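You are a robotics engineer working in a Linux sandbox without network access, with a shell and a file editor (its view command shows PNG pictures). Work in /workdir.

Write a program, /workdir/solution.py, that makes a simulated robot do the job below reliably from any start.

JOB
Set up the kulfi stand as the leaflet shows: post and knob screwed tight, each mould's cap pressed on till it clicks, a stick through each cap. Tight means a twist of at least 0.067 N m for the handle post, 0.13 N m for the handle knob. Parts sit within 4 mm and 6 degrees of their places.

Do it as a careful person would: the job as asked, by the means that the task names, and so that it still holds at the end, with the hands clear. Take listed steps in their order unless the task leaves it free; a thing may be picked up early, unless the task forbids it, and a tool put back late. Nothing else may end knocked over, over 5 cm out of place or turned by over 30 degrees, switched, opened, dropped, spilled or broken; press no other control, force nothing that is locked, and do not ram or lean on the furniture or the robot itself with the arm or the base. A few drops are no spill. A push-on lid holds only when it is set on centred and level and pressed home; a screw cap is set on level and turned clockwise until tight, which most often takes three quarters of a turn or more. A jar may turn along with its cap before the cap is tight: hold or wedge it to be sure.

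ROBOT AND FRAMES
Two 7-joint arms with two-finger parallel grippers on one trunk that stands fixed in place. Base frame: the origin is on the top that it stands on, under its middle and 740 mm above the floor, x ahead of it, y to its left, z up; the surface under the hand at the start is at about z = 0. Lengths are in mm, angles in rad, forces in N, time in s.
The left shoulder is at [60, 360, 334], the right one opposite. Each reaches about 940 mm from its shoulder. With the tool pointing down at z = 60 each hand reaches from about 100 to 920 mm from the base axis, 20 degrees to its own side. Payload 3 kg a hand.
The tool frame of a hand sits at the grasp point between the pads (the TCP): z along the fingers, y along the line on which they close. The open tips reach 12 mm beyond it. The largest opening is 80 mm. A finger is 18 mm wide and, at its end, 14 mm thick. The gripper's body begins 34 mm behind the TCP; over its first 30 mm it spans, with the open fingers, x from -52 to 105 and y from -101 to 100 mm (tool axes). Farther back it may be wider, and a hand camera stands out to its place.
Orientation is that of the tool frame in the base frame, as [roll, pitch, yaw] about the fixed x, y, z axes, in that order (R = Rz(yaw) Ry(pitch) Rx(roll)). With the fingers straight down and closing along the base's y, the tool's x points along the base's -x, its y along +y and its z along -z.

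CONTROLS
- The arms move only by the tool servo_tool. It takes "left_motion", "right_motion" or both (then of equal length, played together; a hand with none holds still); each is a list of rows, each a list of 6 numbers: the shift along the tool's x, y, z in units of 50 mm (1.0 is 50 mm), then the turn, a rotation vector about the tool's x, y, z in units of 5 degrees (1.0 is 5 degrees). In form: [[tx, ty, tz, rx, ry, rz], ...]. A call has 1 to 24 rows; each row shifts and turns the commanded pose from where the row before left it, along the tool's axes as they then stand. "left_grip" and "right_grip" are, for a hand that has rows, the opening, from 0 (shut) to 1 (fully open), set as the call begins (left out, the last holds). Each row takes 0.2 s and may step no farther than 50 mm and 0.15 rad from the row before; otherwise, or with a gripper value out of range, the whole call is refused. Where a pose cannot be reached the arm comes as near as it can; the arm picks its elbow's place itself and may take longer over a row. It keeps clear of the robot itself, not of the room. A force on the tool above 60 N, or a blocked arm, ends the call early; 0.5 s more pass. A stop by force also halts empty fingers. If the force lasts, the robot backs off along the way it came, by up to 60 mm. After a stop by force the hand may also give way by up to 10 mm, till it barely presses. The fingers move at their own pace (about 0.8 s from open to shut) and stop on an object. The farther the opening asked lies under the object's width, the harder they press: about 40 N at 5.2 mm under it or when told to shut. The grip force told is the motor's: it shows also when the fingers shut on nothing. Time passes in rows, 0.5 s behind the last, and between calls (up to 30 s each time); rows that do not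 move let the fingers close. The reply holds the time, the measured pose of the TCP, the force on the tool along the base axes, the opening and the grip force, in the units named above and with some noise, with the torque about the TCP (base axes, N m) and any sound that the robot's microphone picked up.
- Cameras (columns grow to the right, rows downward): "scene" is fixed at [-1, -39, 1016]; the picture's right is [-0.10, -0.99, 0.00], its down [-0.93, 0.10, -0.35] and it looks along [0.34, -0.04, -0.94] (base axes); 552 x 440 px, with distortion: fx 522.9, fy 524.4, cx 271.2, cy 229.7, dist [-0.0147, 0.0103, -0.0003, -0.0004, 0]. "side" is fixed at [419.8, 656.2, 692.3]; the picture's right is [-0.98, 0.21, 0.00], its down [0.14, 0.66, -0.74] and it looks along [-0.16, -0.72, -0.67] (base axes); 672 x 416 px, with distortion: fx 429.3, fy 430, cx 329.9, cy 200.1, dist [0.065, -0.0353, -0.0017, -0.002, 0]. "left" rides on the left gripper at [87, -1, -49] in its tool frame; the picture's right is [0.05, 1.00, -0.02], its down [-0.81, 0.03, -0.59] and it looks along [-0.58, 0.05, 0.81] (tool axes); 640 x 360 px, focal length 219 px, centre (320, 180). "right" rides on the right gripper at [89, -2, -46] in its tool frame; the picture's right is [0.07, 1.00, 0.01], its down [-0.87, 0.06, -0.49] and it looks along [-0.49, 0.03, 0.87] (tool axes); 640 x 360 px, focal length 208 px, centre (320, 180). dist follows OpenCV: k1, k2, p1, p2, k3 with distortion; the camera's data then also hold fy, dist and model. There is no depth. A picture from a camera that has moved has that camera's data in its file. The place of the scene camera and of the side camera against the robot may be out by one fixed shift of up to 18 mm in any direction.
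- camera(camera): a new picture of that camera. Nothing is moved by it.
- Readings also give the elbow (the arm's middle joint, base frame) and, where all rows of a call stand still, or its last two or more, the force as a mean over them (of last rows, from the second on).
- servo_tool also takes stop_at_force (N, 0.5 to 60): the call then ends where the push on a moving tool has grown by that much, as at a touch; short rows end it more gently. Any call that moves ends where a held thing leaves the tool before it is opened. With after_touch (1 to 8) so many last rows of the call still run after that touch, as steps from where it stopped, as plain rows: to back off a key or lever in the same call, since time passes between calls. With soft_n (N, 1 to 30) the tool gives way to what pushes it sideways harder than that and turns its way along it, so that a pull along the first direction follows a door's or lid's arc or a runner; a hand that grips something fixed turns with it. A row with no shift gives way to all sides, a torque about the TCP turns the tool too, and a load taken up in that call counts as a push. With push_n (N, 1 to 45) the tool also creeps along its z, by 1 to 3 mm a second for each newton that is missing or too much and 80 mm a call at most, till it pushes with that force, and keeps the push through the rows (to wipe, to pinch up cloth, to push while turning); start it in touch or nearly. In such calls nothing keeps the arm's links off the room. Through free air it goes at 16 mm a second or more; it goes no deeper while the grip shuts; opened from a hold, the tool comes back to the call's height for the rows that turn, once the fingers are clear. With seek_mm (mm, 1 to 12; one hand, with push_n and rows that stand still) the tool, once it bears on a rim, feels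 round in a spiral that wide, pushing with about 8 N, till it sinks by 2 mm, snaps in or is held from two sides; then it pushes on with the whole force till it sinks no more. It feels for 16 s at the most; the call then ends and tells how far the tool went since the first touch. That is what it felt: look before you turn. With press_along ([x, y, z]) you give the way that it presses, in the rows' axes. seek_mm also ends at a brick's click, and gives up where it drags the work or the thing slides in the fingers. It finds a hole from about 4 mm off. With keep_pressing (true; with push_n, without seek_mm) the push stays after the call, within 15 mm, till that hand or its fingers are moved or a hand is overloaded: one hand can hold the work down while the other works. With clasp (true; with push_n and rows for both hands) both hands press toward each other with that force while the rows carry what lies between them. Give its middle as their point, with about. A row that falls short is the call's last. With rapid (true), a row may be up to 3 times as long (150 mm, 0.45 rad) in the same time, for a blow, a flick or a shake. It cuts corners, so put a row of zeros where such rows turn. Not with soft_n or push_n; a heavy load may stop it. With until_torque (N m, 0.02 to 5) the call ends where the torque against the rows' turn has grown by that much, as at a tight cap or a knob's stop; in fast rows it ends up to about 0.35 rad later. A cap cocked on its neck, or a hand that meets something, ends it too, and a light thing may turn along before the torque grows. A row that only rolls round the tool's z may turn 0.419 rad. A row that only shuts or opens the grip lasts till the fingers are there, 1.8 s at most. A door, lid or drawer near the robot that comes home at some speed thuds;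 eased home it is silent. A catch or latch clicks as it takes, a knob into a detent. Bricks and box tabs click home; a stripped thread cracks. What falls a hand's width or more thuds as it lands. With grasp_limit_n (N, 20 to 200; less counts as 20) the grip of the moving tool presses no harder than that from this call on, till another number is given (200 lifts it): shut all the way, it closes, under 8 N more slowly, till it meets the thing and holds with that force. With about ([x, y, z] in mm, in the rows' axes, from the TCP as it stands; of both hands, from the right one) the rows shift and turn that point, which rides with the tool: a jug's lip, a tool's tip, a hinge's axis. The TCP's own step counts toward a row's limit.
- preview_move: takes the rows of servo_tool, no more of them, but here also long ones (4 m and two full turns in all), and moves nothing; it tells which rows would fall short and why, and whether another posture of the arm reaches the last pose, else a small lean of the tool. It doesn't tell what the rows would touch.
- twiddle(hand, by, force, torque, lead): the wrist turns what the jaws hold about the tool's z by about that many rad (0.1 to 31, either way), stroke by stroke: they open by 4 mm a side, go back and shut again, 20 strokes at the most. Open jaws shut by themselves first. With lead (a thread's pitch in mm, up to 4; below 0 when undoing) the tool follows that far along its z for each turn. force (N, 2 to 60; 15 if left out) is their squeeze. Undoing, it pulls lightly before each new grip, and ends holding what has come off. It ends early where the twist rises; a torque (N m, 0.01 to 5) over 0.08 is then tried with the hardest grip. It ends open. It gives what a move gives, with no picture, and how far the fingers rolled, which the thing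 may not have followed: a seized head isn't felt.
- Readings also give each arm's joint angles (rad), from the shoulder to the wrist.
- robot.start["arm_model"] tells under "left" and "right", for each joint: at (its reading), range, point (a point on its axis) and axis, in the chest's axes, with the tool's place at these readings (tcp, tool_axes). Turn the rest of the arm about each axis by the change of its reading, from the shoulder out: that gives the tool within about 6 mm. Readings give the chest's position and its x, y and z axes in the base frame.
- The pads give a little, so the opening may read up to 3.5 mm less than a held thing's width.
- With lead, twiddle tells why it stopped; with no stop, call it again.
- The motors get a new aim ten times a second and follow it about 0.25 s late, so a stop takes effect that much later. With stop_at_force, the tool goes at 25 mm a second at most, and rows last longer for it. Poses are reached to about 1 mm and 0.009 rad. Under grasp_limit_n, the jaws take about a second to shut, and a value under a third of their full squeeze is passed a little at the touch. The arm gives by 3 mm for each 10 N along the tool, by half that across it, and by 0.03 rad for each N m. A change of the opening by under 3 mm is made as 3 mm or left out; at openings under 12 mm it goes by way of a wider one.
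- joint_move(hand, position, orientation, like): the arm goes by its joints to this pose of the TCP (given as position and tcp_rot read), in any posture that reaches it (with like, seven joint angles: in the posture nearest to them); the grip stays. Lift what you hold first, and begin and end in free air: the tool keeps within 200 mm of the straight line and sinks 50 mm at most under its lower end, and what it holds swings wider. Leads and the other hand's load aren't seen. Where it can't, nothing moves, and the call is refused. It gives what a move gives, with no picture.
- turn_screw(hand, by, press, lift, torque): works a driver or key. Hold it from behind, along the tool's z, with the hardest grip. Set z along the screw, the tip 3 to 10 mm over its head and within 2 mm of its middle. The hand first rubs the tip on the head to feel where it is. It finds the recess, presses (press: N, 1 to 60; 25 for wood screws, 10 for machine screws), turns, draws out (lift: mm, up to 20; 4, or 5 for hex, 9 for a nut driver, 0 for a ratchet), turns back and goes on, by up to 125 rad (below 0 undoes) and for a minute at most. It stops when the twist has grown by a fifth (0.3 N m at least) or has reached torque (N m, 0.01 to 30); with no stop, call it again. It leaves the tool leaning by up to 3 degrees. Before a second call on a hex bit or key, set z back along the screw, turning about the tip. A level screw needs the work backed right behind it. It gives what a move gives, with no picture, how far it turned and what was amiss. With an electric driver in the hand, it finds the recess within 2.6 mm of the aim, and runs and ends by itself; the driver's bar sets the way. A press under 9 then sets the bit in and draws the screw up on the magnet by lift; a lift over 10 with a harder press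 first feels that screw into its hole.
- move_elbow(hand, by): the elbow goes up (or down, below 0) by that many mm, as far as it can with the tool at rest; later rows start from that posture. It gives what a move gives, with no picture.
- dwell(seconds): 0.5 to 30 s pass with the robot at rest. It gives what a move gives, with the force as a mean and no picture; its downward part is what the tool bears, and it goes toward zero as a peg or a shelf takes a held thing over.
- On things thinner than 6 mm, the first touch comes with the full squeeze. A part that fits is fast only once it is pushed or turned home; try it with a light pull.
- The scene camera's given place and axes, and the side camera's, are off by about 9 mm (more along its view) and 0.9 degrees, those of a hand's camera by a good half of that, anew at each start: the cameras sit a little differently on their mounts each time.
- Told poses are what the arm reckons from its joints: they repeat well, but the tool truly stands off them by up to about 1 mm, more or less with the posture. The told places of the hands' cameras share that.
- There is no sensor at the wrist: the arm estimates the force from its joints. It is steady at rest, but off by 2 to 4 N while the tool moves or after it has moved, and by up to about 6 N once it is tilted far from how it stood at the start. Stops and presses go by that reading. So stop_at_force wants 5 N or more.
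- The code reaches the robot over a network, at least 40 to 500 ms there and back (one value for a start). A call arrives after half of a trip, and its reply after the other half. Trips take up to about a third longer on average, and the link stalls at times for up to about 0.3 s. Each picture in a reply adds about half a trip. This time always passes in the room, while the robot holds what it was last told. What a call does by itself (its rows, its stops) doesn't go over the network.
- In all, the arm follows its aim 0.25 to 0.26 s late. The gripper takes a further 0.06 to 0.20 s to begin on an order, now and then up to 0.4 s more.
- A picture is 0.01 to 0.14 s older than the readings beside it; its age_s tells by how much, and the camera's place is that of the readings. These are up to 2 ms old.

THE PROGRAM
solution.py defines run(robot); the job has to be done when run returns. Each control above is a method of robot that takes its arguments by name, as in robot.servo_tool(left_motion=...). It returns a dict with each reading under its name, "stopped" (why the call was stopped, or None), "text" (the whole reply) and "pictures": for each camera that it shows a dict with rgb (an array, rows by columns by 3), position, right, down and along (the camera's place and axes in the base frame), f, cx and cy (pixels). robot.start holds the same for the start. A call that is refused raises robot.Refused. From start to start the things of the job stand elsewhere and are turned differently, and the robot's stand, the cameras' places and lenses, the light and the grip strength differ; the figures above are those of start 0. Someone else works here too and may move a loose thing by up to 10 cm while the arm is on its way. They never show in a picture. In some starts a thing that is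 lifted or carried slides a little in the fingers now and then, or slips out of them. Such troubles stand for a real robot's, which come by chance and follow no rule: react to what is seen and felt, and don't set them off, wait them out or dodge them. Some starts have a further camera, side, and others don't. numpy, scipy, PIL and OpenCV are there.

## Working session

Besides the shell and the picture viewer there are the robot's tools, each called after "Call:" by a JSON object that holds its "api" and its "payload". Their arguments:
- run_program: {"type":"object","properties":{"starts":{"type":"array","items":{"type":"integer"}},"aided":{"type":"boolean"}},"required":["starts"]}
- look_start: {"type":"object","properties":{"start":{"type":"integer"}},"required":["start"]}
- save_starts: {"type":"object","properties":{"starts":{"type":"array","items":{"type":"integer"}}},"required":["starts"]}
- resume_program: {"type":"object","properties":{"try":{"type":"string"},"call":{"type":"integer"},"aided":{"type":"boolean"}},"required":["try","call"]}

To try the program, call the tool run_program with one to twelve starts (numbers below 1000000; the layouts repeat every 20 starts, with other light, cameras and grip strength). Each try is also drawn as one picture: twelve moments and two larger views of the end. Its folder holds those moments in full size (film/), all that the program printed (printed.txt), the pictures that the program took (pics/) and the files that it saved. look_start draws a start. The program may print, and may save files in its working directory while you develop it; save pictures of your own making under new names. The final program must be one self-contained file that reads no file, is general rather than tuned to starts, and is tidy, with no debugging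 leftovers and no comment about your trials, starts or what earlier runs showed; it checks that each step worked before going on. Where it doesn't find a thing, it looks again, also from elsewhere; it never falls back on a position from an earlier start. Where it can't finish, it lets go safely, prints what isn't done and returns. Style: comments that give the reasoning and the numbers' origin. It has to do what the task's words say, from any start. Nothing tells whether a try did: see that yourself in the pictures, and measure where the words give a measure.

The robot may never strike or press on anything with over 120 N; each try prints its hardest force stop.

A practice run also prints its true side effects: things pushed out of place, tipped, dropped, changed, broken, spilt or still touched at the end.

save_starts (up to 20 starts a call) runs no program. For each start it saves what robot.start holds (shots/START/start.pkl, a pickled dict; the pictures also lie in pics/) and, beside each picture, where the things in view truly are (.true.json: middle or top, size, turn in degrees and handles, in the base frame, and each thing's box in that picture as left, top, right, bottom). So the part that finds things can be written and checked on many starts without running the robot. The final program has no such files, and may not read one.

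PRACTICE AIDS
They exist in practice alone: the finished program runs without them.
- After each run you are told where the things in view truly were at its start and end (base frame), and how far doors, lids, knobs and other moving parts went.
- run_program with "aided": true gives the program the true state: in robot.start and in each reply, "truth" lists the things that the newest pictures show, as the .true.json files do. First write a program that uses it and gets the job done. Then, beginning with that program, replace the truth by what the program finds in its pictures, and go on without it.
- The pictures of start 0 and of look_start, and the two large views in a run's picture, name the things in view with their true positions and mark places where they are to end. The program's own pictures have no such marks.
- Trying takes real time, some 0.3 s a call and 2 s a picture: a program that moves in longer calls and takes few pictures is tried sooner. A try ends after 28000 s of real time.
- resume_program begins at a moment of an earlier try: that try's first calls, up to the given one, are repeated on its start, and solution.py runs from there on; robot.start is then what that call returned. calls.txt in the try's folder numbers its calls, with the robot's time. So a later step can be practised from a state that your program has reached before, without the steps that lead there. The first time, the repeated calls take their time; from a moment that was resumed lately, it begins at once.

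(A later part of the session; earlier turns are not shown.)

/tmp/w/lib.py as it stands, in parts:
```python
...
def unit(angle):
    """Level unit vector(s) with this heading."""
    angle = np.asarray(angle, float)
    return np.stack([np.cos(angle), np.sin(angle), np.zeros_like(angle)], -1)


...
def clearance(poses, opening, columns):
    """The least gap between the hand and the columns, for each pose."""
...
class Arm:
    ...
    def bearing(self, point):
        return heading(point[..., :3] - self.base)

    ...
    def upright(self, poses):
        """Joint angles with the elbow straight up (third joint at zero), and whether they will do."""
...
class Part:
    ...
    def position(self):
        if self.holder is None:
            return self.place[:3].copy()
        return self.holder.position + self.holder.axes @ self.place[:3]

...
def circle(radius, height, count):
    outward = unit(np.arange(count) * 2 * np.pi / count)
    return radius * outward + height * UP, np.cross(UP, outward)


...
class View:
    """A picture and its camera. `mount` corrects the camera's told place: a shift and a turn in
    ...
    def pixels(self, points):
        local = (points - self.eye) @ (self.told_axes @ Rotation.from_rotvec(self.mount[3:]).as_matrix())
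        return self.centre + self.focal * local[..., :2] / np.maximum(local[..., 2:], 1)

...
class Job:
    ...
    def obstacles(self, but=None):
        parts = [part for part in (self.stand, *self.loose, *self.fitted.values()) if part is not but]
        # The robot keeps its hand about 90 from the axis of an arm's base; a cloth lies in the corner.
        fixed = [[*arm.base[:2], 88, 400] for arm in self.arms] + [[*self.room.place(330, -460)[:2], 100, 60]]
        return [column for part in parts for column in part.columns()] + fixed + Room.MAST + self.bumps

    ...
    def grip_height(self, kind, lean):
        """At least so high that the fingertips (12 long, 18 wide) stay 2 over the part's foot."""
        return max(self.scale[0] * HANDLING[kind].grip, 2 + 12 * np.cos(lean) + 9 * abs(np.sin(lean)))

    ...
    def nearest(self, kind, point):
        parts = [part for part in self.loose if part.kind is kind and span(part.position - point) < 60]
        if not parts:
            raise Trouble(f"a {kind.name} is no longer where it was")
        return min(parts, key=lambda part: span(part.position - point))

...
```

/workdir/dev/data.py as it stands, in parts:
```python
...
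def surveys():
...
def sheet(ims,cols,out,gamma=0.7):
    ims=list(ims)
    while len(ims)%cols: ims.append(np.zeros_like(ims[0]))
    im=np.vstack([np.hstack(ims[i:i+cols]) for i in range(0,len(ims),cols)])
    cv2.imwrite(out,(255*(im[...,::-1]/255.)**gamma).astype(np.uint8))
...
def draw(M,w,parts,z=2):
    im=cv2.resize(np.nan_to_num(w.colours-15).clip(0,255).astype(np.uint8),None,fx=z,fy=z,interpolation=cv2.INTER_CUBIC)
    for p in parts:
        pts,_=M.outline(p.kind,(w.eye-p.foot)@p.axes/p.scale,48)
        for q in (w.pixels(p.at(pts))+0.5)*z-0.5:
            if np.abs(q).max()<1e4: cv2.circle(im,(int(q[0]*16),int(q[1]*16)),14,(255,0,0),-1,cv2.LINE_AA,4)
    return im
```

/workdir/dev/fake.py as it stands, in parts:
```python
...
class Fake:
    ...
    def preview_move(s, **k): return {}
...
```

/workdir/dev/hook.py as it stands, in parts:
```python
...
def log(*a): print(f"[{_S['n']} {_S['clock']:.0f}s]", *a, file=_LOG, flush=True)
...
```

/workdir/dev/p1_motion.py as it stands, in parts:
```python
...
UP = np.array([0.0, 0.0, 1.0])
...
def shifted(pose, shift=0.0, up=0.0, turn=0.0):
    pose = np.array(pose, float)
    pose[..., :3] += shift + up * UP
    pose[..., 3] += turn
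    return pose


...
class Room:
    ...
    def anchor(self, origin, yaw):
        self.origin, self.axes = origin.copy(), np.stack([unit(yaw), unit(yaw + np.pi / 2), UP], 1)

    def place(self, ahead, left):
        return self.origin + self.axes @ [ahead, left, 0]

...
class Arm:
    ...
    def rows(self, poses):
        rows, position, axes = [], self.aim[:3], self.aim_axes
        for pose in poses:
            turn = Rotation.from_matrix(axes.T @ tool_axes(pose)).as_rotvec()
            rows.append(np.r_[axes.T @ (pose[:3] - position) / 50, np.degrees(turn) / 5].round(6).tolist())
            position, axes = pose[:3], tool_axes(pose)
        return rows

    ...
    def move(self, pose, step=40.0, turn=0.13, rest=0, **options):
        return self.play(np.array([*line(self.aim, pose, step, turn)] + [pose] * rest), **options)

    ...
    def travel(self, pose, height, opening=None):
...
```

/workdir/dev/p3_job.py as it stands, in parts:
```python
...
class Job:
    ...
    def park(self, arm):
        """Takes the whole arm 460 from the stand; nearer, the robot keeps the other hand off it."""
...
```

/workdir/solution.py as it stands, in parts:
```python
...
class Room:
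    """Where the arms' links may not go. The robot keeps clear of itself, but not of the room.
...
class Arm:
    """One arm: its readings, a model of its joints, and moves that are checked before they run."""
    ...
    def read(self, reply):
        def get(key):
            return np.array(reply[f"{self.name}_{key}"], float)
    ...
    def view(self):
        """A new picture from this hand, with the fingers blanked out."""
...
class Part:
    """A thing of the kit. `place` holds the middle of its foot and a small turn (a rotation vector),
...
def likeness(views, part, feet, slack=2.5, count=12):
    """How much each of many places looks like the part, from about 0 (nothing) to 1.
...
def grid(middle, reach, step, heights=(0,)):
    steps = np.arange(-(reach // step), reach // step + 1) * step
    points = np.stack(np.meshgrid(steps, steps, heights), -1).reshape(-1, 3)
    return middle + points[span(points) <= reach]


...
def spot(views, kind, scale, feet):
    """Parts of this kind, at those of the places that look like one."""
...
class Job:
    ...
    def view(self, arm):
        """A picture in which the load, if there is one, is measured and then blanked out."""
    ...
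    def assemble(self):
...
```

View /workdir/runs/029_start7/film.png

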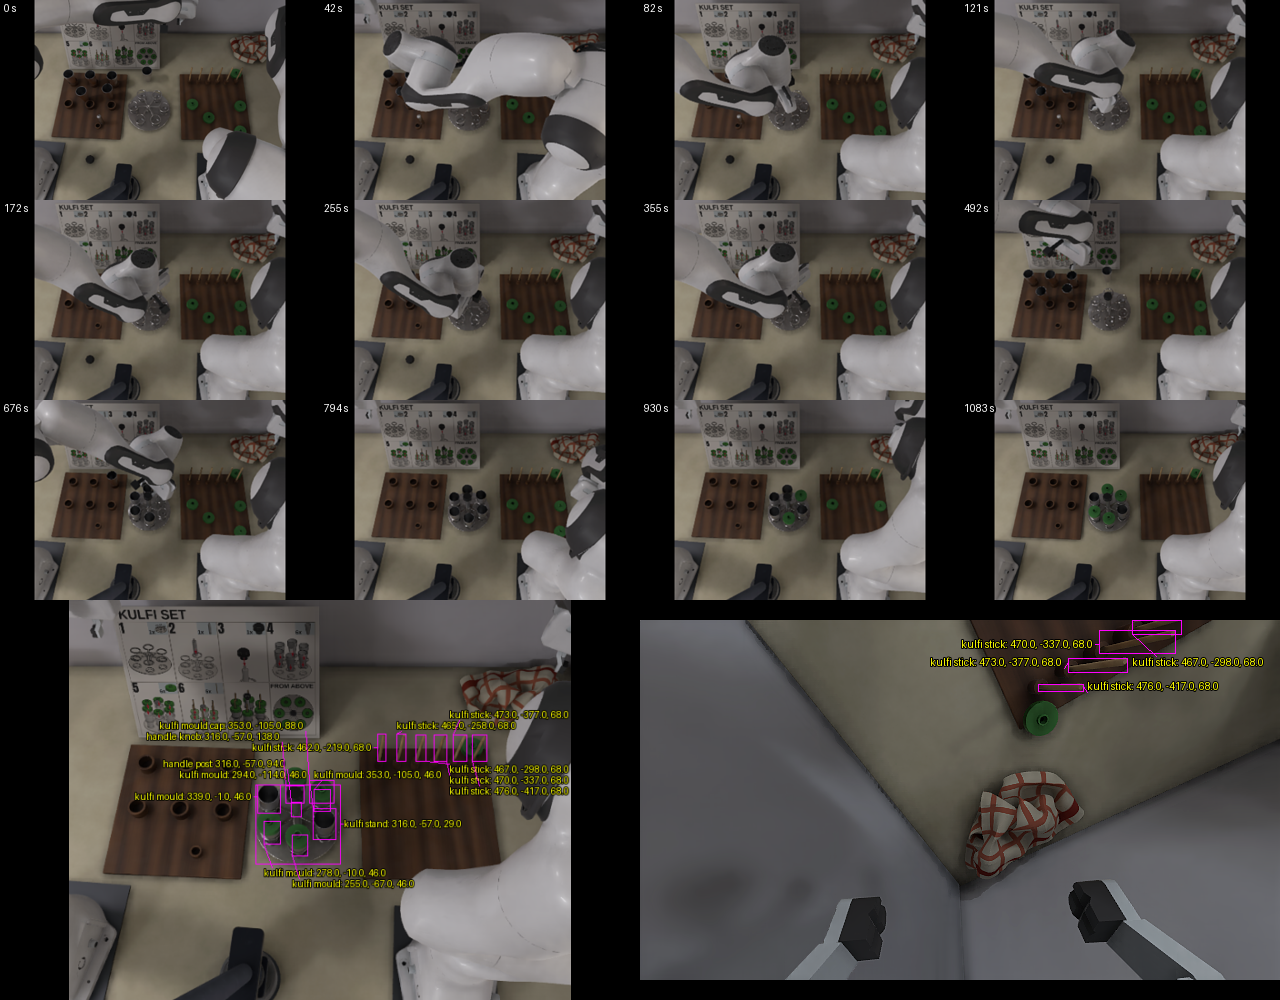

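```bash
cd /workdir; dev/lg 190 1000 | tail -n +128 | grep -v "track_stand (V) \|stopped: stopped in row.*as was asked"
```

```text
[552 768s] < lower right [358.1 -106.79 85.97 0.31 0.45] 8 = -0.77
[560 776s] < track_stand (V,V) = 4.49 [315.73 -57.26 -2.62 8.56] err[-0.3 -0.3 1.5]
[560 776s] > add cap 0
[563 781s] !! TROUBLE the right hand can't look there in take/survey
[563 781s] > recover
[564 782s] > add cap 1
[568 786s] !! TROUBLE the right hand can't look there in take/survey
[568 786s] > recover
[569 787s] > add cap 2
[580 797s] < nearest cap [254. -428.66 4.2] = [254.13 -428.95 3.22 -0.01 0.02 0.] 0.99 
[582 797s] < choose_grasp right cap[254.13 -428.95 3.22] (V,V,V) = ([254.39 -428.81 20.2 0.05 0.6],True)
[591 810s] < take cap 2 = open 46.9 w 47.5 held [-9.63 0. 14.08 0. 0. 0.]
[600 822s] < bring right = (3,[255.08 -66.73 98.25 2.29 0.62]) held [-9.8 0.36 13.62 -0.02 -1.24 -0.01]
[601 825s] < lower right [255.08 -66.73 98.25 2.29 0.62] 3 = -1.35
[603 828s] heard: snap
[614 842s] < track_stand (V,V) = 0.42 [315.37 -57.35 -2.62 8.48] err[-0.6 -0.3 1.5]
[614 842s] > add cap 0
[617 847s] !! TROUBLE the right hand can't look there in take/survey
[617 847s] > recover
[618 848s] > add cap 1
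[622 852s] !! TROUBLE the right hand can't look there in take/survey
[622 852s] > recover
[623 854s] > add cap 2
[633 864s] < nearest cap [303.23 -303.61 2.64] = [302.84 -303.74 3.09 -0.01 0.01 0.] 0.99 err[-0.1 -0.7 -1.]
[635 864s] < choose_grasp right cap[302.84 -303.74 3.09] (V,V,V) = ([302.96 -303.63 19.81 0.36 0.45],True)
[644 878s] < take cap 2 = open 46.5 w 47.5 held [-7.12 0. 15.51 0. 0. 0.]
[654 888s] < bring right = (5,[355.24 -104.49 98.76 0.19 0.5]) held [-7.3 -0.17 15.71 0.01 -0.88 0.01]
[655 890s] < lower right [355.24 -104.49 98.76 0.19 0.5] 3 = -1.36
[657 894s] heard: snap
[667 905s] < track_stand (V,V) = 0.21 [315.35 -57.3 -2.62 8.4] err[-0.7 -0.3 1.5]
[667 905s] > add cap 0
[670 910s] !! TROUBLE the right hand can't look there in take/survey
[670 910s] > recover
[671 911s] > add cap 1
[675 915s] !! TROUBLE the right hand can't look there in take/survey
[675 915s] > recover
[676 916s] > add cap 2
[686 926s] < nearest cap [365.2 -433.94 3.57] = [365.02 -433.81 3.46 0.01 0.01 0.] 0.99 
[688 926s] < choose_grasp right cap[365.02 -433.81 3.46] (V,V,V) = ([365.24 -433.98 20.18 -0.37 0.45],True)
[697 941s] < take cap 2 = open 46.2 w 47.5 held [-7.1 0. 15.79 0. 0. 0.]
[707 952s] < bring right = (0,[376.7 -47.31 99.06 1.17 0.49]) held [-7.67 0.14 15.84 0.01 -0.8 0.01]
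[708 954s] < lower right [376.7 -47.31 99.06 1.17 0.49] 3 = -1.66
[709 956s] heard: snap
[720 967s] < track_stand (V,V) = 0.77 [315.41 -57.62 -2.62 8.39] err[-0.6 -0.6 1.5]
[720 967s] > add cap 0
[723 972s] !! TROUBLE the right hand can't look there in take/survey
[723 972s] > recover
[725 975s] > add cap 1
[729 978s] !! TROUBLE the right hand can't look there in take/survey
[729 978s] > recover
[730 980s] > add cap 2
[740 991s] < nearest cap [358.2 -236.22 2.82] = [357.92 -236.56 2.96 -0.02 0.04 0.] 0.99 
[742 991s] < choose_grasp right cap[357.92 -236.56 2.96] (V,V,V) = ([358.6 -236.22 19.66 -0.13 0.45],True)
[749 1003s] < take cap 2 = open 45.9 w 47.5 held [-6.05 0. 16.57 0. 0. 0.]
[759 1014s] < bring right = (2,[278.29 -7.39 99.02 1.28 0.47]) held [-6.34 0.24 16.48 0.01 0.12 0.]
[760 1017s] < lower right [278.29 -7.39 99.02 1.28 0.47] 3 = -1.32
[762 1020s] heard: snap
[773 1031s] < track_stand (V,V) = 0.47 [315.48 -57.56 -2.62 8.38] err[-0.5 -0.6 1.5]
[773 1031s] > add cap 0
[776 1036s] !! TROUBLE the right hand can't look there in take/survey
[776 1036s] > recover
[777 1037s] > add cap 1
[781 1041s] !! TROUBLE the right hand can't look there in take/survey
[781 1041s] > recover
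[782 1042s] > add cap 2
[791 1050s] < nearest cap [518.71 -422.67 3.49] = [519.21 -422.58 3.8 0. -0.02 0.] 0.98 
[791 1050s] !! TROUBLE the right hand can't get at a cap in choose_grasp
[791 1050s] > recover
[792 1052s] > add cap 3
[802 1059s] < nearest cap [519.21 -422.58 3.8] = [519.14 -422.53 3.48 0.01 -0.01 0.] 0.98 
[802 1059s] !! TROUBLE the right hand can't get at a cap in choose_grasp
[802 1059s] > recover
[803 1061s] > add cap 4
[805 1064s] !! TROUBLE the left hand can't look there in take/survey
[805 1064s] > recover
[805 1064s] > add cap 5
[805 1064s] !! TROUBLE the left hand can't look there in take/survey
[805 1064s] > recover
[805 1064s] > add cap 6
[810 1072s] !! TROUBLE the left hand can't look there in take/survey
[810 1072s] > recover
[811 1073s] > add cap 7
[814 1075s] !! TROUBLE the left hand can't look there in take/survey
[814 1075s] > recover
[815 1076s] > withdraw
[818 1083s] END real 1159 cpu 65 pics 139
Trying again: the left hand can't look there
Trying again: the left hand can't look there
Trying again: the left hand can't look there
Trying again: the left hand can't look there
Not done: the left hand can't look there
```

```bash
cd /workdir; ls -lt v | head -40; python3 - <<'EOF'
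import pickle,glob,numpy as np,json
np.set_printoptions(precision=2,suppress=True,linewidth=200)
s=pickle.load(open('shots/0/start.pkl','rb')); m=s['arm_model']['left']; print(m)
for n in range(20):
    s=pickle.load(open(f'shots/{n}/start.pkl','rb'))
    if 'side' in s['pictures']: p=s['pictures']['side']; print(n,np.array(p['position']),np.array(p['along']),p['f'],s['left_position'],s['right_position'])
EOF
```

```text
total 16004
-rw-r--r-- 1 agent agent 1343476 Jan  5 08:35 a.png
-rw-r--r-- 1 agent agent 2876929 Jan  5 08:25 m1.png
-rw-r--r-- 1 agent agent 1043443 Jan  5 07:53 m2.png
-rw-r--r-- 1 agent agent 3576924 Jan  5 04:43 sides.png
-rw-r--r-- 1 agent agent 3421215 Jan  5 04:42 scenes1.png
-rw-r--r-- 1 agent agent 4114071 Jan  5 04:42 scenes0.png
{'at': [0.49794, 0.49759, 0.12671, 1.54846, -0.06772, 1.09903, 0.64001], 'range': [[-2.86234, 2.86234], [-1.72788, 1.72788], [-2.86234, 2.86234], [0.10472, 3.03687], [-2.86234, 2.86234], [-0.57596, 3.12414], [-3.64774, 2.07694]], 'point': [[60.0, 360.0, 0.0], [60.0, 360.0, 0.0], [192.5, 288.0, 277.7], [250.7, 244.5, 238.6], [558.5, 22.3, 137.7], [558.5, 22.3, 137.7], [629.1, -30.4, 30.8]], 'axis': [[0.0, 0.0, -1.0], [0.4776, 0.8786, 0.0], [-0.4194, 0.228, -0.8787], [0.5713, 0.8185, -0.0603], [-0.7147, 0.5322, 0.4538], [0.5973, 0.8021, 0.0], [-0.0005, 0.0004, 1.0]], 'slides': [False, False, False, False, False, False, False], 'tcp': [629.2, -30.4, -69.2], 'tool_axes': [[-1.0, 0.0, -0.0005], [0.0, 1.0, -0.0004], [0.0005, -0.0004, -1.0]]}
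0 [419.8 656.2 692.3] [-0.16 -0.72 -0.67] 429.3 [629.2, -30.5, 264.8] [356.7, -488.6, 262.0]
1 [127.8 672.7 507.6] [ 0.33 -0.83 -0.45] 503.8 [484.5, -22.3, 240.7] [354.5, -496.0, 329.0]
2 [ 11.3 882.6 346.1] [ 0.47 -0.85 -0.24] 567.0 [542.8, -23.3, 316.0] [317.2, -461.5, 323.0]
3 [-273.1  450.6 1117.9] [ 0.37 -0.56 -0.74] 561.4 [558.2, -45.3, 339.9] [408.5, -460.0, 327.8]
4 [336.6 713.5 873.3] [-0.07 -0.54 -0.84] 463.4 [555.7, 66.6, 262.7] [489.0, -372.7, 244.9]
5 [141.  650.9 668.4] [ 0.3  -0.69 -0.66] 531.9 [575.3, -61.0, 316.5] [374.4, -456.8, 297.4]
6 [  0.4 935.3 380.9] [ 0.43 -0.83 -0.35] 504.4 [535.8, 161.2, 290.3] [584.6, -263.2, 239.6]
7 [-169.2 -700.   800.5] [ 0.48  0.42 -0.77] 425.2 [551.6, -106.9, 294.2] [376.3, -516.9, 337.5]
8 [-306.4  555.9 1068.1] [ 0.47 -0.5  -0.72] 580.0 [550.5, -100.4, 311.7] [328.5, -418.9, 316.0]
9 [390.8 615.1 843.7] [-0.08 -0.56 -0.83] 412.0 [566.4, -56.0, 276.2] [386.4, -405.1, 287.2]
10 [-488.2 1395.5 1571.1] [ 0.4  -0.64 -0.66] 550.4 [561.7, -68.5, 238.6] [355.4, -460.1, 323.7]
11 [270.  853.3 635.8] [ 0.09 -0.81 -0.58] 432.4 [562.8, -44.3, 263.6] [382.9, -344.3, 337.5]
12 [270.7 609.9 651.6] [ 0.07 -0.78 -0.62] 440.3 [550.5, -101.9, 303.0] [453.1, -496.0, 265.0]
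13 [  44.8 1236.8  475.3] [ 0.27 -0.92 -0.28] 555.9 [485.0, 15.0, 302.1] [378.8, -414.3, 247.3]
14 [405.4 674.7 620. ] [-0.16 -0.79 -0.6 ] 447.0 [551.9, -94.4, 276.9] [320.1, -429.8, 314.4]
15 [-221.5  333.6  826.4] [ 0.5  -0.46 -0.74] 408.6 [572.1, -83.6, 323.8] [316.1, -409.0, 326.2]
16 [-173.4 1181.7  609. ] [ 0.4  -0.84 -0.37] 572.7 [631.0, 145.7, 270.1] [561.5, -373.1, 339.0]
17 [352.4 649.2 692.6] [-0.03 -0.75 -0.66] 404.1 [602.6, -30.2, 323.5] [442.1, -460.5, 278.1]
18 [252.3 709.3 794.2] [ 0.15 -0.67 -0.73] 405.0 [572.9, 61.7, 327.7] [517.7, -428.4, 245.2]
19 [234.7 700.1 672.8] [ 0.15 -0.76 -0.64] 397.2 [555.0, 17.4, 323.1] [379.1, -397.4, 263.8]
```

```bash
cd /tmp/w; cat > hand.py <<'EOF'
import pickle,numpy as np,cv2,lib as M
from scipy.spatial.transform import Rotation as Ro
ims=[]
for n,h in ((1,'left'),(2,'left'),(11,'left'),(13,'left'),(14,'left'),(19,'left')):
    s=pickle.load(open(f'/workdir/shots/{n}/start.pkl','rb')); p=s['pictures']['side']; V=M.View(p,np.zeros(6))
    R=Ro.from_euler('xyz',s[h+'_tcp_rot']).as_matrix(); k=1.3
    x,z=np.meshgrid(np.arange(-130,190,1/k),np.arange(-300,40,1/k))
    P=np.array(s[h+'_position'])+np.stack([x,0*x,z],-1)@R.T
    im=cv2.remap(p['rgb'],V.pixels(P).astype(np.float32),None,cv2.INTER_CUBIC); im=(255*(im/255)**0.7).astype(np.uint8)
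    for a in range(-100,190,50):
        for b in range(-300,40,50): cv2.circle(im,(int((a+130)*k),int((b+300)*k)),2 if a else 3,(255,0,0),-1)
    ims.append(im)
cv2.imwrite('/workdir/v/a.png',np.vstack([np.hstack(ims[:3]),np.hstack(ims[3:])])[...,::-1])
EOF
python3 hand.py
```

```text
(no output)
```

View /workdir/v/a.png

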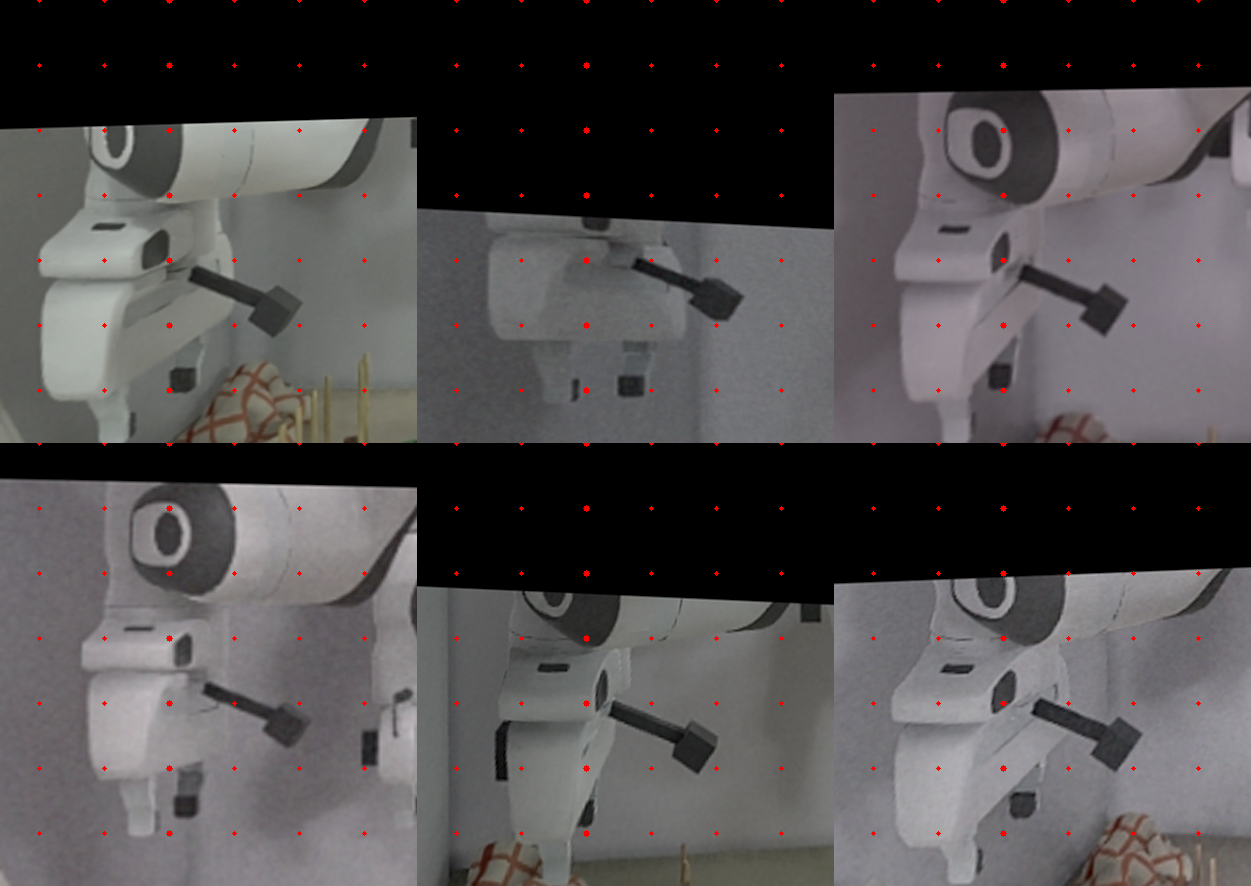

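```bash
cd /tmp/w; cat > layouts.py <<'EOF'
import sys; sys.path.insert(0,'/workdir/dev')
import pickle,glob,json,numpy as np,lib as M,data
np.set_printoptions(precision=0,suppress=True,linewidth=200)
L={n:[] for n in range(20)}
def add(n,things):
    for t in things:
        if t['name'] in data.KIND:
            k=data.KIND[t['name']]
            if not any(u['kind']==k and np.hypot(*np.subtract(u['centre'],t['centre'])[:2])<12 for u in L[n%20]): L[n%20].append(dict(t,kind=k,start=n))
for n in sorted(int(d.split('/')[-1]) for d in glob.glob('/workdir/shots/*')):
    for f in sorted(glob.glob(f'/workdir/shots/{n}/pics/*.true.json')): add(n,json.load(open(f))['things'])
for n,(d,T) in data.surveys().items(): add(n,T)
for n,T in L.items():
    st=[t for t in T if t['kind']=='stand'][0]; a=np.radians(st['yaw']+90); R=np.array([[np.cos(a),-np.sin(a)],[np.sin(a),np.cos(a)]])
    print(n,[sum(t['kind']==k for t in T) for k in data.KIND.values()],'S',st['centre'][:2],round(st['yaw']+90),'caps',*[(np.subtract(t['centre'],st['centre'])[:2]@R) for t in T if t['kind']=='cap'])
pickle.dump(L,open('/workdir/dev/layouts.pkl','wb'))
EOF
python3 layouts.py | sed 's/  */ /g; s/\[ /[/g; s/\.//g'
```

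```text
0 [1, 6, 6, 1, 1, 1] S [3000, -290] 4 caps [-149 -236]
1 [1, 6, 6, 1, 1, 1] S [3180, -630] 0 caps [-38 -153]
2 [1, 6, 6, 1, 1, 1] S [2860, 140] 4 caps [-25 -182]
3 [1, 6, 6, 1, 1, 1] S [2850, -1600] -6 caps [-30 -206]
4 [1, 6, 6, 1, 1, 1] S [2850, 1100] 2 caps [-234 -200]
5 [1, 6, 6, 1, 1, 1] S [3120, -740] 0 caps [-76 -239]
6 [1, 6, 6, 1, 1, 1] S [2850, 1640] 9 caps [-199 -224]
7 [1, 6, 6, 1, 1, 1] S [3190, -580] 2 caps [-25 -244]
8 [1, 6, 6, 1, 1, 1] S [2470, -1190] 14 caps [-84 -238]
9 [1, 6, 6, 1, 1, 1] S [2660, 680] -7 caps [-165 -185]
10 [1, 6, 6, 1, 1, 1] S [3210, 370] -2 caps [-152 -232]
11 [1, 6, 6, 1, 1, 1] S [2970, 950] -6 caps [-25 -193]
12 [1, 6, 6, 1, 1, 1] S [3380, -1060] 11 caps [-51 -240]
13 [1, 6, 6, 1, 1, 1] S [2860, 900] -3 caps [-93 -160]
14 [1, 6, 6, 1, 1, 1] S [3030, -410] 10 caps [-142 -186]
15 [1, 6, 6, 1, 1, 1] S [2750, -720] 31 caps [-192 -225]
16 [1, 6, 6, 1, 1, 1] S [3180, 1220] 2 caps [-42 -187]
17 [1, 6, 6, 1, 1, 1] S [2930, -30] 3 caps [-97 -182]
18 [1, 6, 6, 1, 1, 1] S [2900, 860] -7 caps [-51 -249]
19 [1, 6, 6, 1, 1, 1] S [3280, 280] -4 caps [-160 -282]
```

```bash
cd /workdir/dev; cat > replay.py <<'EOF'
"""Feeds a recorded run's replies back to a program, or lists its pictures."""
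import pickle, glob, numpy as np, cv2, types, importlib.util
def folder(run): return sorted(glob.glob(f'/workdir/runs/*{run}'))[-1]
def load(run):
    D = folder(run); rec = pickle.load(open(D + '/rec.pkl', 'rb'))
    files = sorted((f for f in glob.glob(D + '/pics/*.png') if not f.split('/')[-1].startswith('000_')), key=lambda f: int(f.split('/')[-1].split('_')[0]))
    it = iter(files)
    for name, k, d in rec[1:]:
        if name == 'camera': d['file'] = next(it, None)
    return rec
def fill(d):
    if 'file' in d: return dict(d, pictures={c: dict(p, rgb=cv2.imread(d['file'])[..., ::-1].copy()) for c, p in d['pictures'].items()})
    return d
class Stop(BaseException): pass
class Replay:
    class Refused(Exception): pass
    def __init__(s, run, until=1e9): s.rec = load(run); s.start = s.rec[0][2]; s.i = 0; s.n = 0; s.until = until
    def __getattr__(s, name):
        def call(**k):
            if s.n >= s.until: raise Stop()
            s.i += 1; nm, kk, d = s.rec[s.i]; assert nm == name, (s.i, nm, name)
            if isinstance(d, str): raise s.Refused(d)
            s.n += 1
            return fill(d)
        return call
def module(run):
    src = open(folder(run) + '/solution.py').read().split("\n_HOOKS = ")[0]; M = types.ModuleType('old'); exec(compile(src, 'old', 'exec'), M.__dict__); return M
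def state(run, until):
    M = module(run); j = M.Job(Replay(run, until))
    try: j.assemble()
    except Stop: pass
    return M, j
def views(M, run, a, b, mounts):
    """Views of calls a..b, made by module M."""
    rec = load(run); r = types.SimpleNamespace(start=rec[0][2]); arms = {h: M.Arm(r, h, M.Room()) for h in ('left', 'right')}; out = []; n = 0
    for name, k, d in rec[1:]:
        if isinstance(d, str): continue
        n += 1
        for h, arm in arms.items():
            if h + '_joint angles' in d: arm.read(d)
        if name == 'camera' and a <= n <= b and k['camera'] in arms:
            arm = arms[k['camera']]; arm.mount = mounts[arm.name]; r.camera = lambda camera, d=d: fill(d)
            v = arm.view(); v.n = n; v.truth = d.get('truth'); v.pose = arm.pose; v.arm = arm.name; out.append(v)
    return out
EOF
sed -i 's/w.eye-p.foot/w.eye-p.position/' data.py
cd /tmp/w; cat > t.py <<'EOF'
import sys; sys.path.insert(0,'/workdir/dev')
import numpy as np, replay, data, lib as M, time
np.set_printoptions(precision=2,suppress=True,linewidth=200)
mounts=dict(right=np.array([-0.81,-2.32,4.08,0.58/57,0.31/57,-0.24/57]),left=np.array([-1.66,6.44,-0.39,-0.29/57,0.33/57,0.12/57]))
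s=np.array([0.989]); ims=[]
T=[(462,-219),(465,-258),(467,-298),(470,-337),(473,-377),(476,-417)]
for a,b in ((6,38),(782,791)):
    V=replay.views(M,'029_start7',a,b,mounts)
    for v in V: print(v.n,v.eye,np.array([M.likeness([v],M.Part(M.STICK,[*t,3.5],s),M.grid(np.array([*t,3.5]),2,1)).max() for t in T]))
    feet=M.grid([470,-320,-3.5],160,2.5,(0,8)); t=time.time()
    P=M.spot(V,M.STICK,s,feet); print([(p.position,round(p.likeness,2)) for p in P],time.time()-t)
    ims+=[data.draw(M,v,P,1) for v in V[-3:]]
data.sheet(ims,2,'/workdir/v/a.png')
EOF
python3 t.py
```

```text
10 [328.53 -56.75 272.68] [0. 0. 0. 0. 0. 0.]
13 [338.87 -46.89 275.48] [0. 0. 0. 0. 0. 0.]
16 [268.45 -32.44 251.21] [0. 0. 0. 0. 0. 0.]
19 [ 253.1  -145.43  241.72] [0. 0. 0. 0. 0. 0.]
22 [349.76 -82.9  259.58] [0. 0. 0. 0. 0. 0.]
25 [381.36 -36.78 250.91] [0. 0. 0. 0. 0. 0.]
28 [335.19 -73.11 338.3 ] [0. 0. 0. 0. 0. 0.]
31 [ 322.88 -189.79  269.38] [0.12 0.85 0.82 0.   0.   0.  ]
34 [ 262.28 -376.9   268.97] [0. 0. 0. 0. 0. 0.]
38 [ 449.56 -333.37  268.38] [0.5  0.93 0.91 0.96 0.96 0.9 ]
[(array([ 470.03, -337.4 ,   -2.85]), np.float64(0.75)), (array([ 464.19, -258.44,    1.89]), np.float64(0.75)), (array([ 467.03, -297.88,   -0.75]), np.float64(0.7)), (array([ 473.25, -377.93,   -2.23]), np.float64(0.41)), (array([ 476.04, -418.06,   -2.54]), np.float64(0.37)), (array([ 457.12, -324.48,    4.74]), np.float64(0.38))] 0.2789881229400635
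785 [ 474.8  -360.91  270.88] [0.61 0.89 0.91 0.82 0.94 0.91]
788 [ 458.53 -456.31  269.77] [0.   0.35 0.46 0.79 0.85 0.87]
791 [ 479.54 -451.04  270.27] [0.   0.65 0.91 0.93 0.87 0.69]
[(array([ 472.91, -376.51,    5.92]), np.float64(0.76)), (array([ 469.92, -337.44,    6.27]), np.float64(0.69)), (array([ 475.67, -416.85,    2.49]), np.float64(0.75)), (array([ 463.77, -253.4 ,    6.43]), np.float64(0.5)), (array([ 465.9 , -284.23,   -1.32]), np.float64(0.54)), (array([ 467.3 , -298.76,    2.94]), np.float64(0.61)), (array([ 462.29, -239.65,   -2.91]), np.float64(0.49)), (array([ 465.09, -268.15,   -4.16]), np.float64(0.47)), (array([ 468.65, -322.64,   -1.53]), np.float64(0.41))] 0.20111441612243652
```

View /workdir/v/a.png

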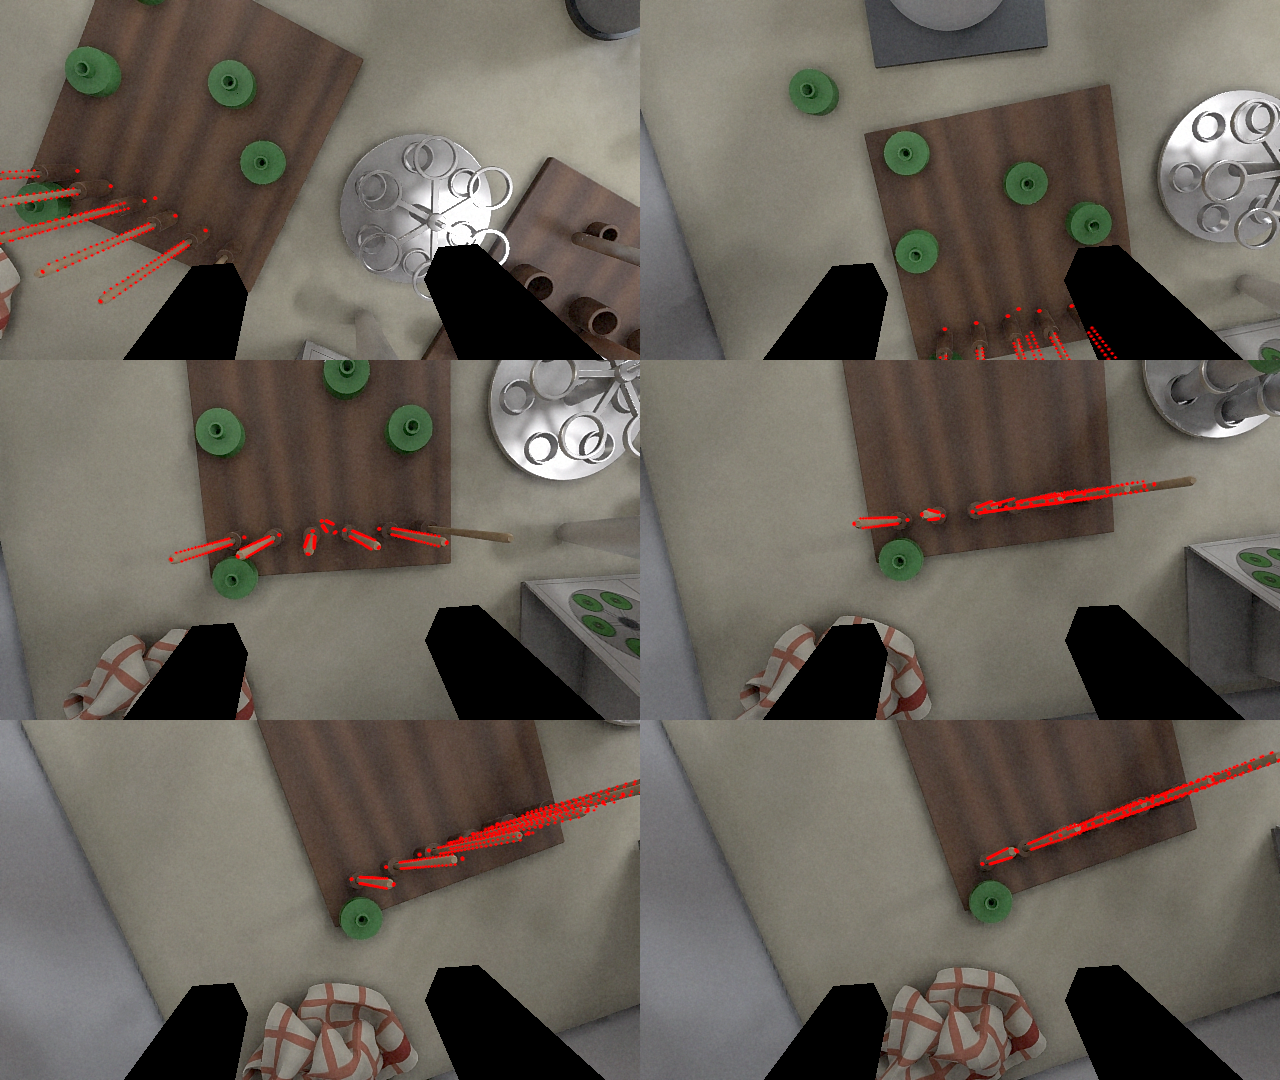

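```bash
cd /tmp/w; cat > t2.py <<'EOF'
import sys; sys.path.insert(0,'/workdir/dev')
import numpy as np, replay, time
np.set_printoptions(precision=2,suppress=True,linewidth=200)
M,j=replay.state('029_start7',791)
print([(p.kind.name,p.position.round(),round(p.likeness,2)) for p in j.loose])
p=j.nearest(M.CAP,np.array([519,-422,0])); arm=j.right; cols=j.obstacles(p)
for lean in (-0.45,-0.3,-0.15,0,0.15,0.3,0.45):
    poses=np.array([[*(p.position+j.grip_height(M.CAP,lean)*M.UP),arm.bearing(p.position)+t,lean] for t in np.radians(np.arange(-210,211,3))])
    ok=arm.upright(poses)[1]
    if ok.any():
        g=M.clearance(poses[ok],p.width+10,cols); k=np.argsort(-g)[:8]; print(lean,ok.sum(),g[k].round(),poses[ok][k,3])
EOF
time python3 t2.py
```

```text
Trying again: the right hand can't look there
Trying again: the right hand can't look there
Trying again: the right hand can't look there
Trying again: the right hand can't look there
Trying again: the right hand can't look there
Trying again: the right hand can't look there
Trying again: the right hand can't look there
Trying again: the right hand can't look there
Trying again: the right hand can't look there
Trying again: the right hand can't look there
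Trying again: the right hand can't get at a cap
[('cap', array([ 519., -423.,    4.]), np.float64(0.98)), ('cap', array([ 176., -520.,   -5.]), np.float64(0.86)), ('stick', array([ 464., -259.,   -2.]), np.float64(0.81)), ('stick', array([ 462., -219.,   -1.]), np.float64(0.77)), ('stick', array([ 473., -377.,    6.]), np.float64(0.76)), ('stick', array([ 476., -417.,    3.]), np.float64(0.75)), ('stick', array([ 470., -339.,    7.]), np.float64(0.68)), ('stick', array([ 467., -301.,    5.]), np.float64(0.56))]
-0.45 47 [-4. -5. -5. -6. -6. -6. -6. -7.] [-0.24 -0.34  0.07  3.43  0.02 -0.29 -0.03  2.01]
-0.3 54 [-4. -4. -4. -4. -4. -5. -5. -5.] [-0.19 -0.08  3.48  1.96  1.91 -0.34  3.43 -0.24]
-0.15 99 [-3. -3. -3. -4. -4. -4. -4. -4.] [ 3.43 -0.55  1.85 -0.19 -0.4  -0.82 -0.61 -0.29]
0 107 [-0. -2. -2. -2. -2. -2. -2. -3.] [-0.5  -0.55  3.27  2.38  3.11  2.74  2.8   3.22]
0.15 113 [-1. -2. -2. -3. -3. -3. -3. -4.] [ 0.23  0.28  0.18 -0.4  -0.45 -1.29  0.13 -0.19]
0.3 78 [ 1. -1. -3. -3. -3. -3. -3. -3.] [ 0.28  0.23  0.34  0.39 -1.18  0.18 -1.13 -1.03]
0.45 67 [-3. -4. -4. -4. -5. -5. -5. -5.] [-1.03  0.23 -0.19  2.9  -0.08 -0.66  0.28 -0.71]
real	1m6.681s
user	1m9.182s
sys	0m0.734s
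```

```bash
cd /workdir/dev; cat > /tmp/w/exp.py <<'EOF'

def run(robot):
    j = Job(robot); L, R = j.left, j.right
    st = [t for t in robot.start['truth'] if t['name'].endswith('stand')][0]
    knob = np.array([t for t in robot.start['truth'] if t['name'].endswith('knob')][0]['centre'])
    j.stand.place[:3] = [*st['centre'][:2], st['centre'][2] - 33]; j.room.anchor(j.stand.position * [1, 1, 0], np.radians(st['yaw'] + 90))
    L.travel(np.array([300, 20, 300, -1.2, 0.0]), 250)
    R.travel(np.array([420, -250, 230, 0.37, 0.0]), 230, 40)
    L.move(np.array([345, -55, 335, -1.2, -0.75]), rest=2)
    for yaw in (0.37, 0.37 + np.pi / 2, 0.37 + np.pi * 0.98, 0.37 - np.pi / 2):
        try: R.move(np.array([420, -250, 230, yaw, 0.0]), turn=0.35, rest=2); L.view()
        except Trouble as e: log(yaw, e)
    L.move(np.array([300, 20, 300, -1.2, 0.0]))
    j.park(R)
    L.travel(np.array([110, 130, 200, -1.4, 0.7]), 200, 45)
    Room.MAST[:] = [[-15, 0, -60, 100]]
    from scipy.spatial.transform import Rotation as Ro
    for lean in (-0.6, -0.45, -0.3, 0, 0.3, 0.45, 0.6, 0.75, 0.9, 1.05, 1.2):
        poses = np.array([[*(knob + 8 * UP), L.bearing(knob) + t, lean] for t in np.radians(np.arange(-210, 211, 20))])
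        joints, ok = L.upright(poses)
        for p in poses[ok]:
            top = shifted(p, np.array([60, 70, 130]))
            way = np.r_[np.linspace(L.pose, top, 13)[1:], np.linspace(top, p, 13)[1:]]
            d = robot.preview_move(left_motion=L.rows(way))
            log(p, d['text'].replace('\n', ' | ')[:330])
EOF
cat > bexp <<'EOF'
#!/bin/bash
cd /workdir/dev; { cat p1_motion.py p2_vision.py p3_job.py /tmp/w/exp.py; echo; echo "_HOOKS = r'''"; cat hooks.txt; echo "'''"; cat hook.py; } > ../solution.py; python3 -c "compile(open('../solution.py').read(),'s','exec')"
EOF
chmod +x bexp; ./bexp
```

```text
(no output)
```

Call:
{"api": "run_program", "payload": {"starts": [15], "aided": true}}

```text
start 15: the program ran to its end; ended at 34 s after 104 calls; force stops 0; side effects: none; picture: runs/030_start15/film.png
truly, at the start (base frame, mm): kulfi stand middle [275.0, -72.0, 23.0], turned -59.0 degrees; kulfi mould middle [168.0, 262.0, 40.0], turned -54.0 degrees; kulfi stick middle [479.0, -145.0, 62.0], turned 121.0 degrees; kulfi mould middle [170.0, 168.0, 40.0], turned 41.0 degrees; kulfi stick middle [499.0, -179.0, 62.0], turned 121.0 degrees; kulfi mould middle [250.0, 91.0, 40.0], turned -147.0 degrees; kulfi stick middle [519.0, -212.0, 62.0], turned 121.0 degrees; kulfi mould middle [382.0, 60.0, 32.0], turned -3.0 degrees; kulfi stick middle [539.0, -246.0, 62.0], turned 121.0 degrees; kulfi mould middle [257.0, 223.0, 40.0], turned 45.0 degrees; kulfi stick middle [565.0, -290.0, 62.0], turned -149.0 degrees; kulfi mould middle [304.0, 149.0, 40.0], turned 158.0 degrees; kulfi stick middle [579.0, -313.0, 62.0], turned 121.0 degrees; handle post middle [119.0, 84.0, 40.0], turned -138.0 degrees; handle knob middle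 [-26.0, 73.0, 3.0], turned 36.0 degrees; kulfi mould cap middle [226.0, -364.0, -1.0], turned 145.0 degrees
truly, at the end (base frame, mm): kulfi stand middle [275.0, -72.0, 23.0], turned -59.0 degrees; kulfi mould middle [168.0, 262.0, 40.0], turned -54.0 degrees; kulfi stick middle [479.0, -145.0, 62.0], turned 121.0 degrees; kulfi mould middle [170.0, 168.0, 40.0], turned 41.0 degrees; kulfi stick middle [499.0, -179.0, 62.0], turned 121.0 degrees; kulfi mould middle [250.0, 91.0, 40.0], turned -147.0 degrees; kulfi stick middle [519.0, -212.0, 62.0], turned 121.0 degrees; kulfi mould middle [382.0, 60.0, 32.0], turned -3.0 degrees; kulfi stick middle [539.0, -246.0, 62.0], turned 121.0 degrees; kulfi mould middle [257.0, 223.0, 40.0], turned 45.0 degrees; kulfi stick middle [565.0, -290.0, 62.0], turned -149.0 degrees; kulfi mould middle [304.0, 149.0, 40.0], turned 158.0 degrees; kulfi stick middle [579.0, -313.0, 62.0], turned 121.0 degrees; handle post middle [119.0, 84.0, 40.0], turned -138.0 degrees; handle knob middle [-26.0, 73.0, 3.0], turned 36.0 degrees; kulfi mould cap middle [226.0, -364.0, -1.0], turned 145.0 degrees
```

```bash
cd /workdir; dev/lg 330 400 | head -12; dev/lg 330 400 | wc -l
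```

```text
/workdir/runs/030_start15 09:09
[21 28s] [-26. 73. 11. -5.53 -0.6] left hand would fall short: row 4, 5, 6, 7, 8, 12, 13, 14, 15, 16, 17, 18, 19, 20, 21, 22, 23, 24 (row 4: joint 2, 4 at its end (1 is at the shoulder); short by 2.0 mm and 0.07 rad; no clear posture reaches the last pose from here)
[22 28s] [-26. 73. 11. -5.18 -0.6] left hand would fall short: row 5, 6, 7, 8, 12, 13, 14, 15, 16, 17, 18, 19, 20, 21, 22, 23, 24 (row 5: joint 2, 4 at its end (1 is at the shoulder); short by 8.0 mm and 0.332 rad; no clear posture reaches the last pose from here)
[23 28s] [-26. 73. 11. -4.83 -0.6] left hand would fall short: row 5, 6, 7, 8, 9, 13, 14, 15, 16, 17, 18, 19, 20, 21, 22, 23, 24 (row 5: joint 2, 4 at its end (1 is at the shoulder); short by 6.0 mm and 0.209 rad; no clear posture reaches the last pose from here)
[24 28s] [-26. 73. 11. -4.48 -0.6] left hand would fall short: row 5, 6, 7, 8, 9, 11, 14, 15, 16, 17, 18, 19, 20, 21, 22, 23, 24 (row 5: joint 2, 4 at its end (1 is at the shoulder); short by 4.0 mm and 0.14 rad; no clear posture reaches the last pose from here)
[25 28s] [-26. 73. 11. -4.13 -0.6] left hand would fall short: row 5, 6, 7, 8, 9, 10, 12, 15, 16, 17, 18, 19, 20, 21, 22, 23, 24 (row 5: joint 2, 4 at its end (1 is at the shoulder); short by 3.0 mm and 0.07 rad; no clear posture reaches the last pose from here)
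[26 28s] [-26. 73. 11. -3.78 -0.6] left hand would fall short: row 6, 7, 8, 9, 10, 11, 13, 16, 17, 18, 19, 20, 21, 22, 23, 24 (row 6: joint 2, 4 at its end (1 is at the shoulder); short by 9.0 mm and 0.227 rad; no clear posture reaches the last pose from here)
[27 28s] [-26. 73. 11. -5.53 -0.45] left hand would fall short: row 5, 6, 7, 8, 9, 10, 11, 14, 15, 16, 17, 18, 19, 20, 21, 22, 23, 24 (row 5: joint 2, 4 at its end (1 is at the shoulder); short by 9.0 mm and 0.367 rad; no clear posture reaches the last pose from here)
[28 28s] [-26. 73. 11. -5.18 -0.45] left hand would fall short: row 5, 6, 7, 8, 9, 10, 11, 12, 13, 14, 15, 16, 17, 18, 19, 20, 21, 22, 23, 24 (row 5: the arm would meet the robot's body; short by 8.0 mm and 0.332 rad; no clear posture reaches the last pose from here)
[29 28s] [-26. 73. 11. -4.83 -0.45] left hand would fall short: row 5, 6, 7, 8, 9, 10, 13, 14, 15, 16, 17, 18, 19, 20, 21, 22, 23, 24 (row 5: joint 2, 4 at its end (1 is at the shoulder); short by 4.0 mm and 0.157 rad; no clear posture reaches the last pose from here)
[30 28s] [-26. 73. 11. -4.48 -0.45] left hand would fall short: row 5, 6, 7, 8, 9, 10, 12, 17, 18, 19, 20, 21, 22, 23, 24 (row 5: joint 2, 4 at its end (1 is at the shoulder); short by 2.0 mm and 0.07 rad; no clear posture reaches the last pose from here)
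[31 28s] [-26. 73. 11. -4.13 -0.45] left hand would fall short: row 6, 7, 8, 9, 10, 11, 12, 15, 16, 17, 18, 19, 20, 21, 22, 23, 24 (row 6: joint 2, 4 at its end (1 is at the shoulder); short by 8.0 mm and 0.244 rad; no clear posture reaches the last pose from here)
86
```

```bash
cd /workdir; dev/lg 330 400 | grep -v "no clear posture" | sed 's/left hand would fall short: row//; s/\[[0-9]* 28s\] \[-26. 73. 11.//; s/(1 is at the shoulder)//; s/, /,/g' | cut -c1-220 | head -30; cd /tmp/w; cat > t.py <<'EOF'
import sys; sys.path.insert(0,'/workdir/dev')
import numpy as np, replay, data, lib as M, cv2
from scipy.spatial.transform import Rotation as Ro
ims=[]
for name,k,d in replay.load('030_start15'):
    if 'right_position' in d: last=d
    if name=='camera':
        p=replay.fill(d)['pictures']['left']; V=M.View(p,np.zeros(6)); P0=np.array(last['right_position']); k=2.1
        x,z=np.meshgrid(np.arange(-145,145,1/k),np.arange(-170,30,1/k))
        P=P0+x[...,None]*M.unit(0.37+np.pi)-z[...,None]*M.UP
        print(V.eye-P0,last['right_tcp_rot'])
        im=cv2.remap(p['rgb'],V.pixels(P).astype(np.float32),None,cv2.INTER_CUBIC)
        for a in range(-100,190,50):
            for b in range(-300,40,50): cv2.circle(im,(int((a+145)*k),int((b+170)*k)),2 if a else 3,(255,0,0),-1)
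        ims.append(im)
data.sheet(ims,2,'/workdir/v/a.png')
EOF
python3 t.py
```

```text
/workdir/runs/030_start15 09:10
[104 28s] END real 48 cpu 1 pics 4
[-107.1  287.6   78.9] [-3.142, -0.005, -2.772]
[-107.1  287.    79.4] [-3.141, 0.002, -1.203]
[-106.8  287.    79. ] [3.14, -0.002, 0.307]
[-107.3  287.6   78.7] [3.14, 0.002, 1.943]
```

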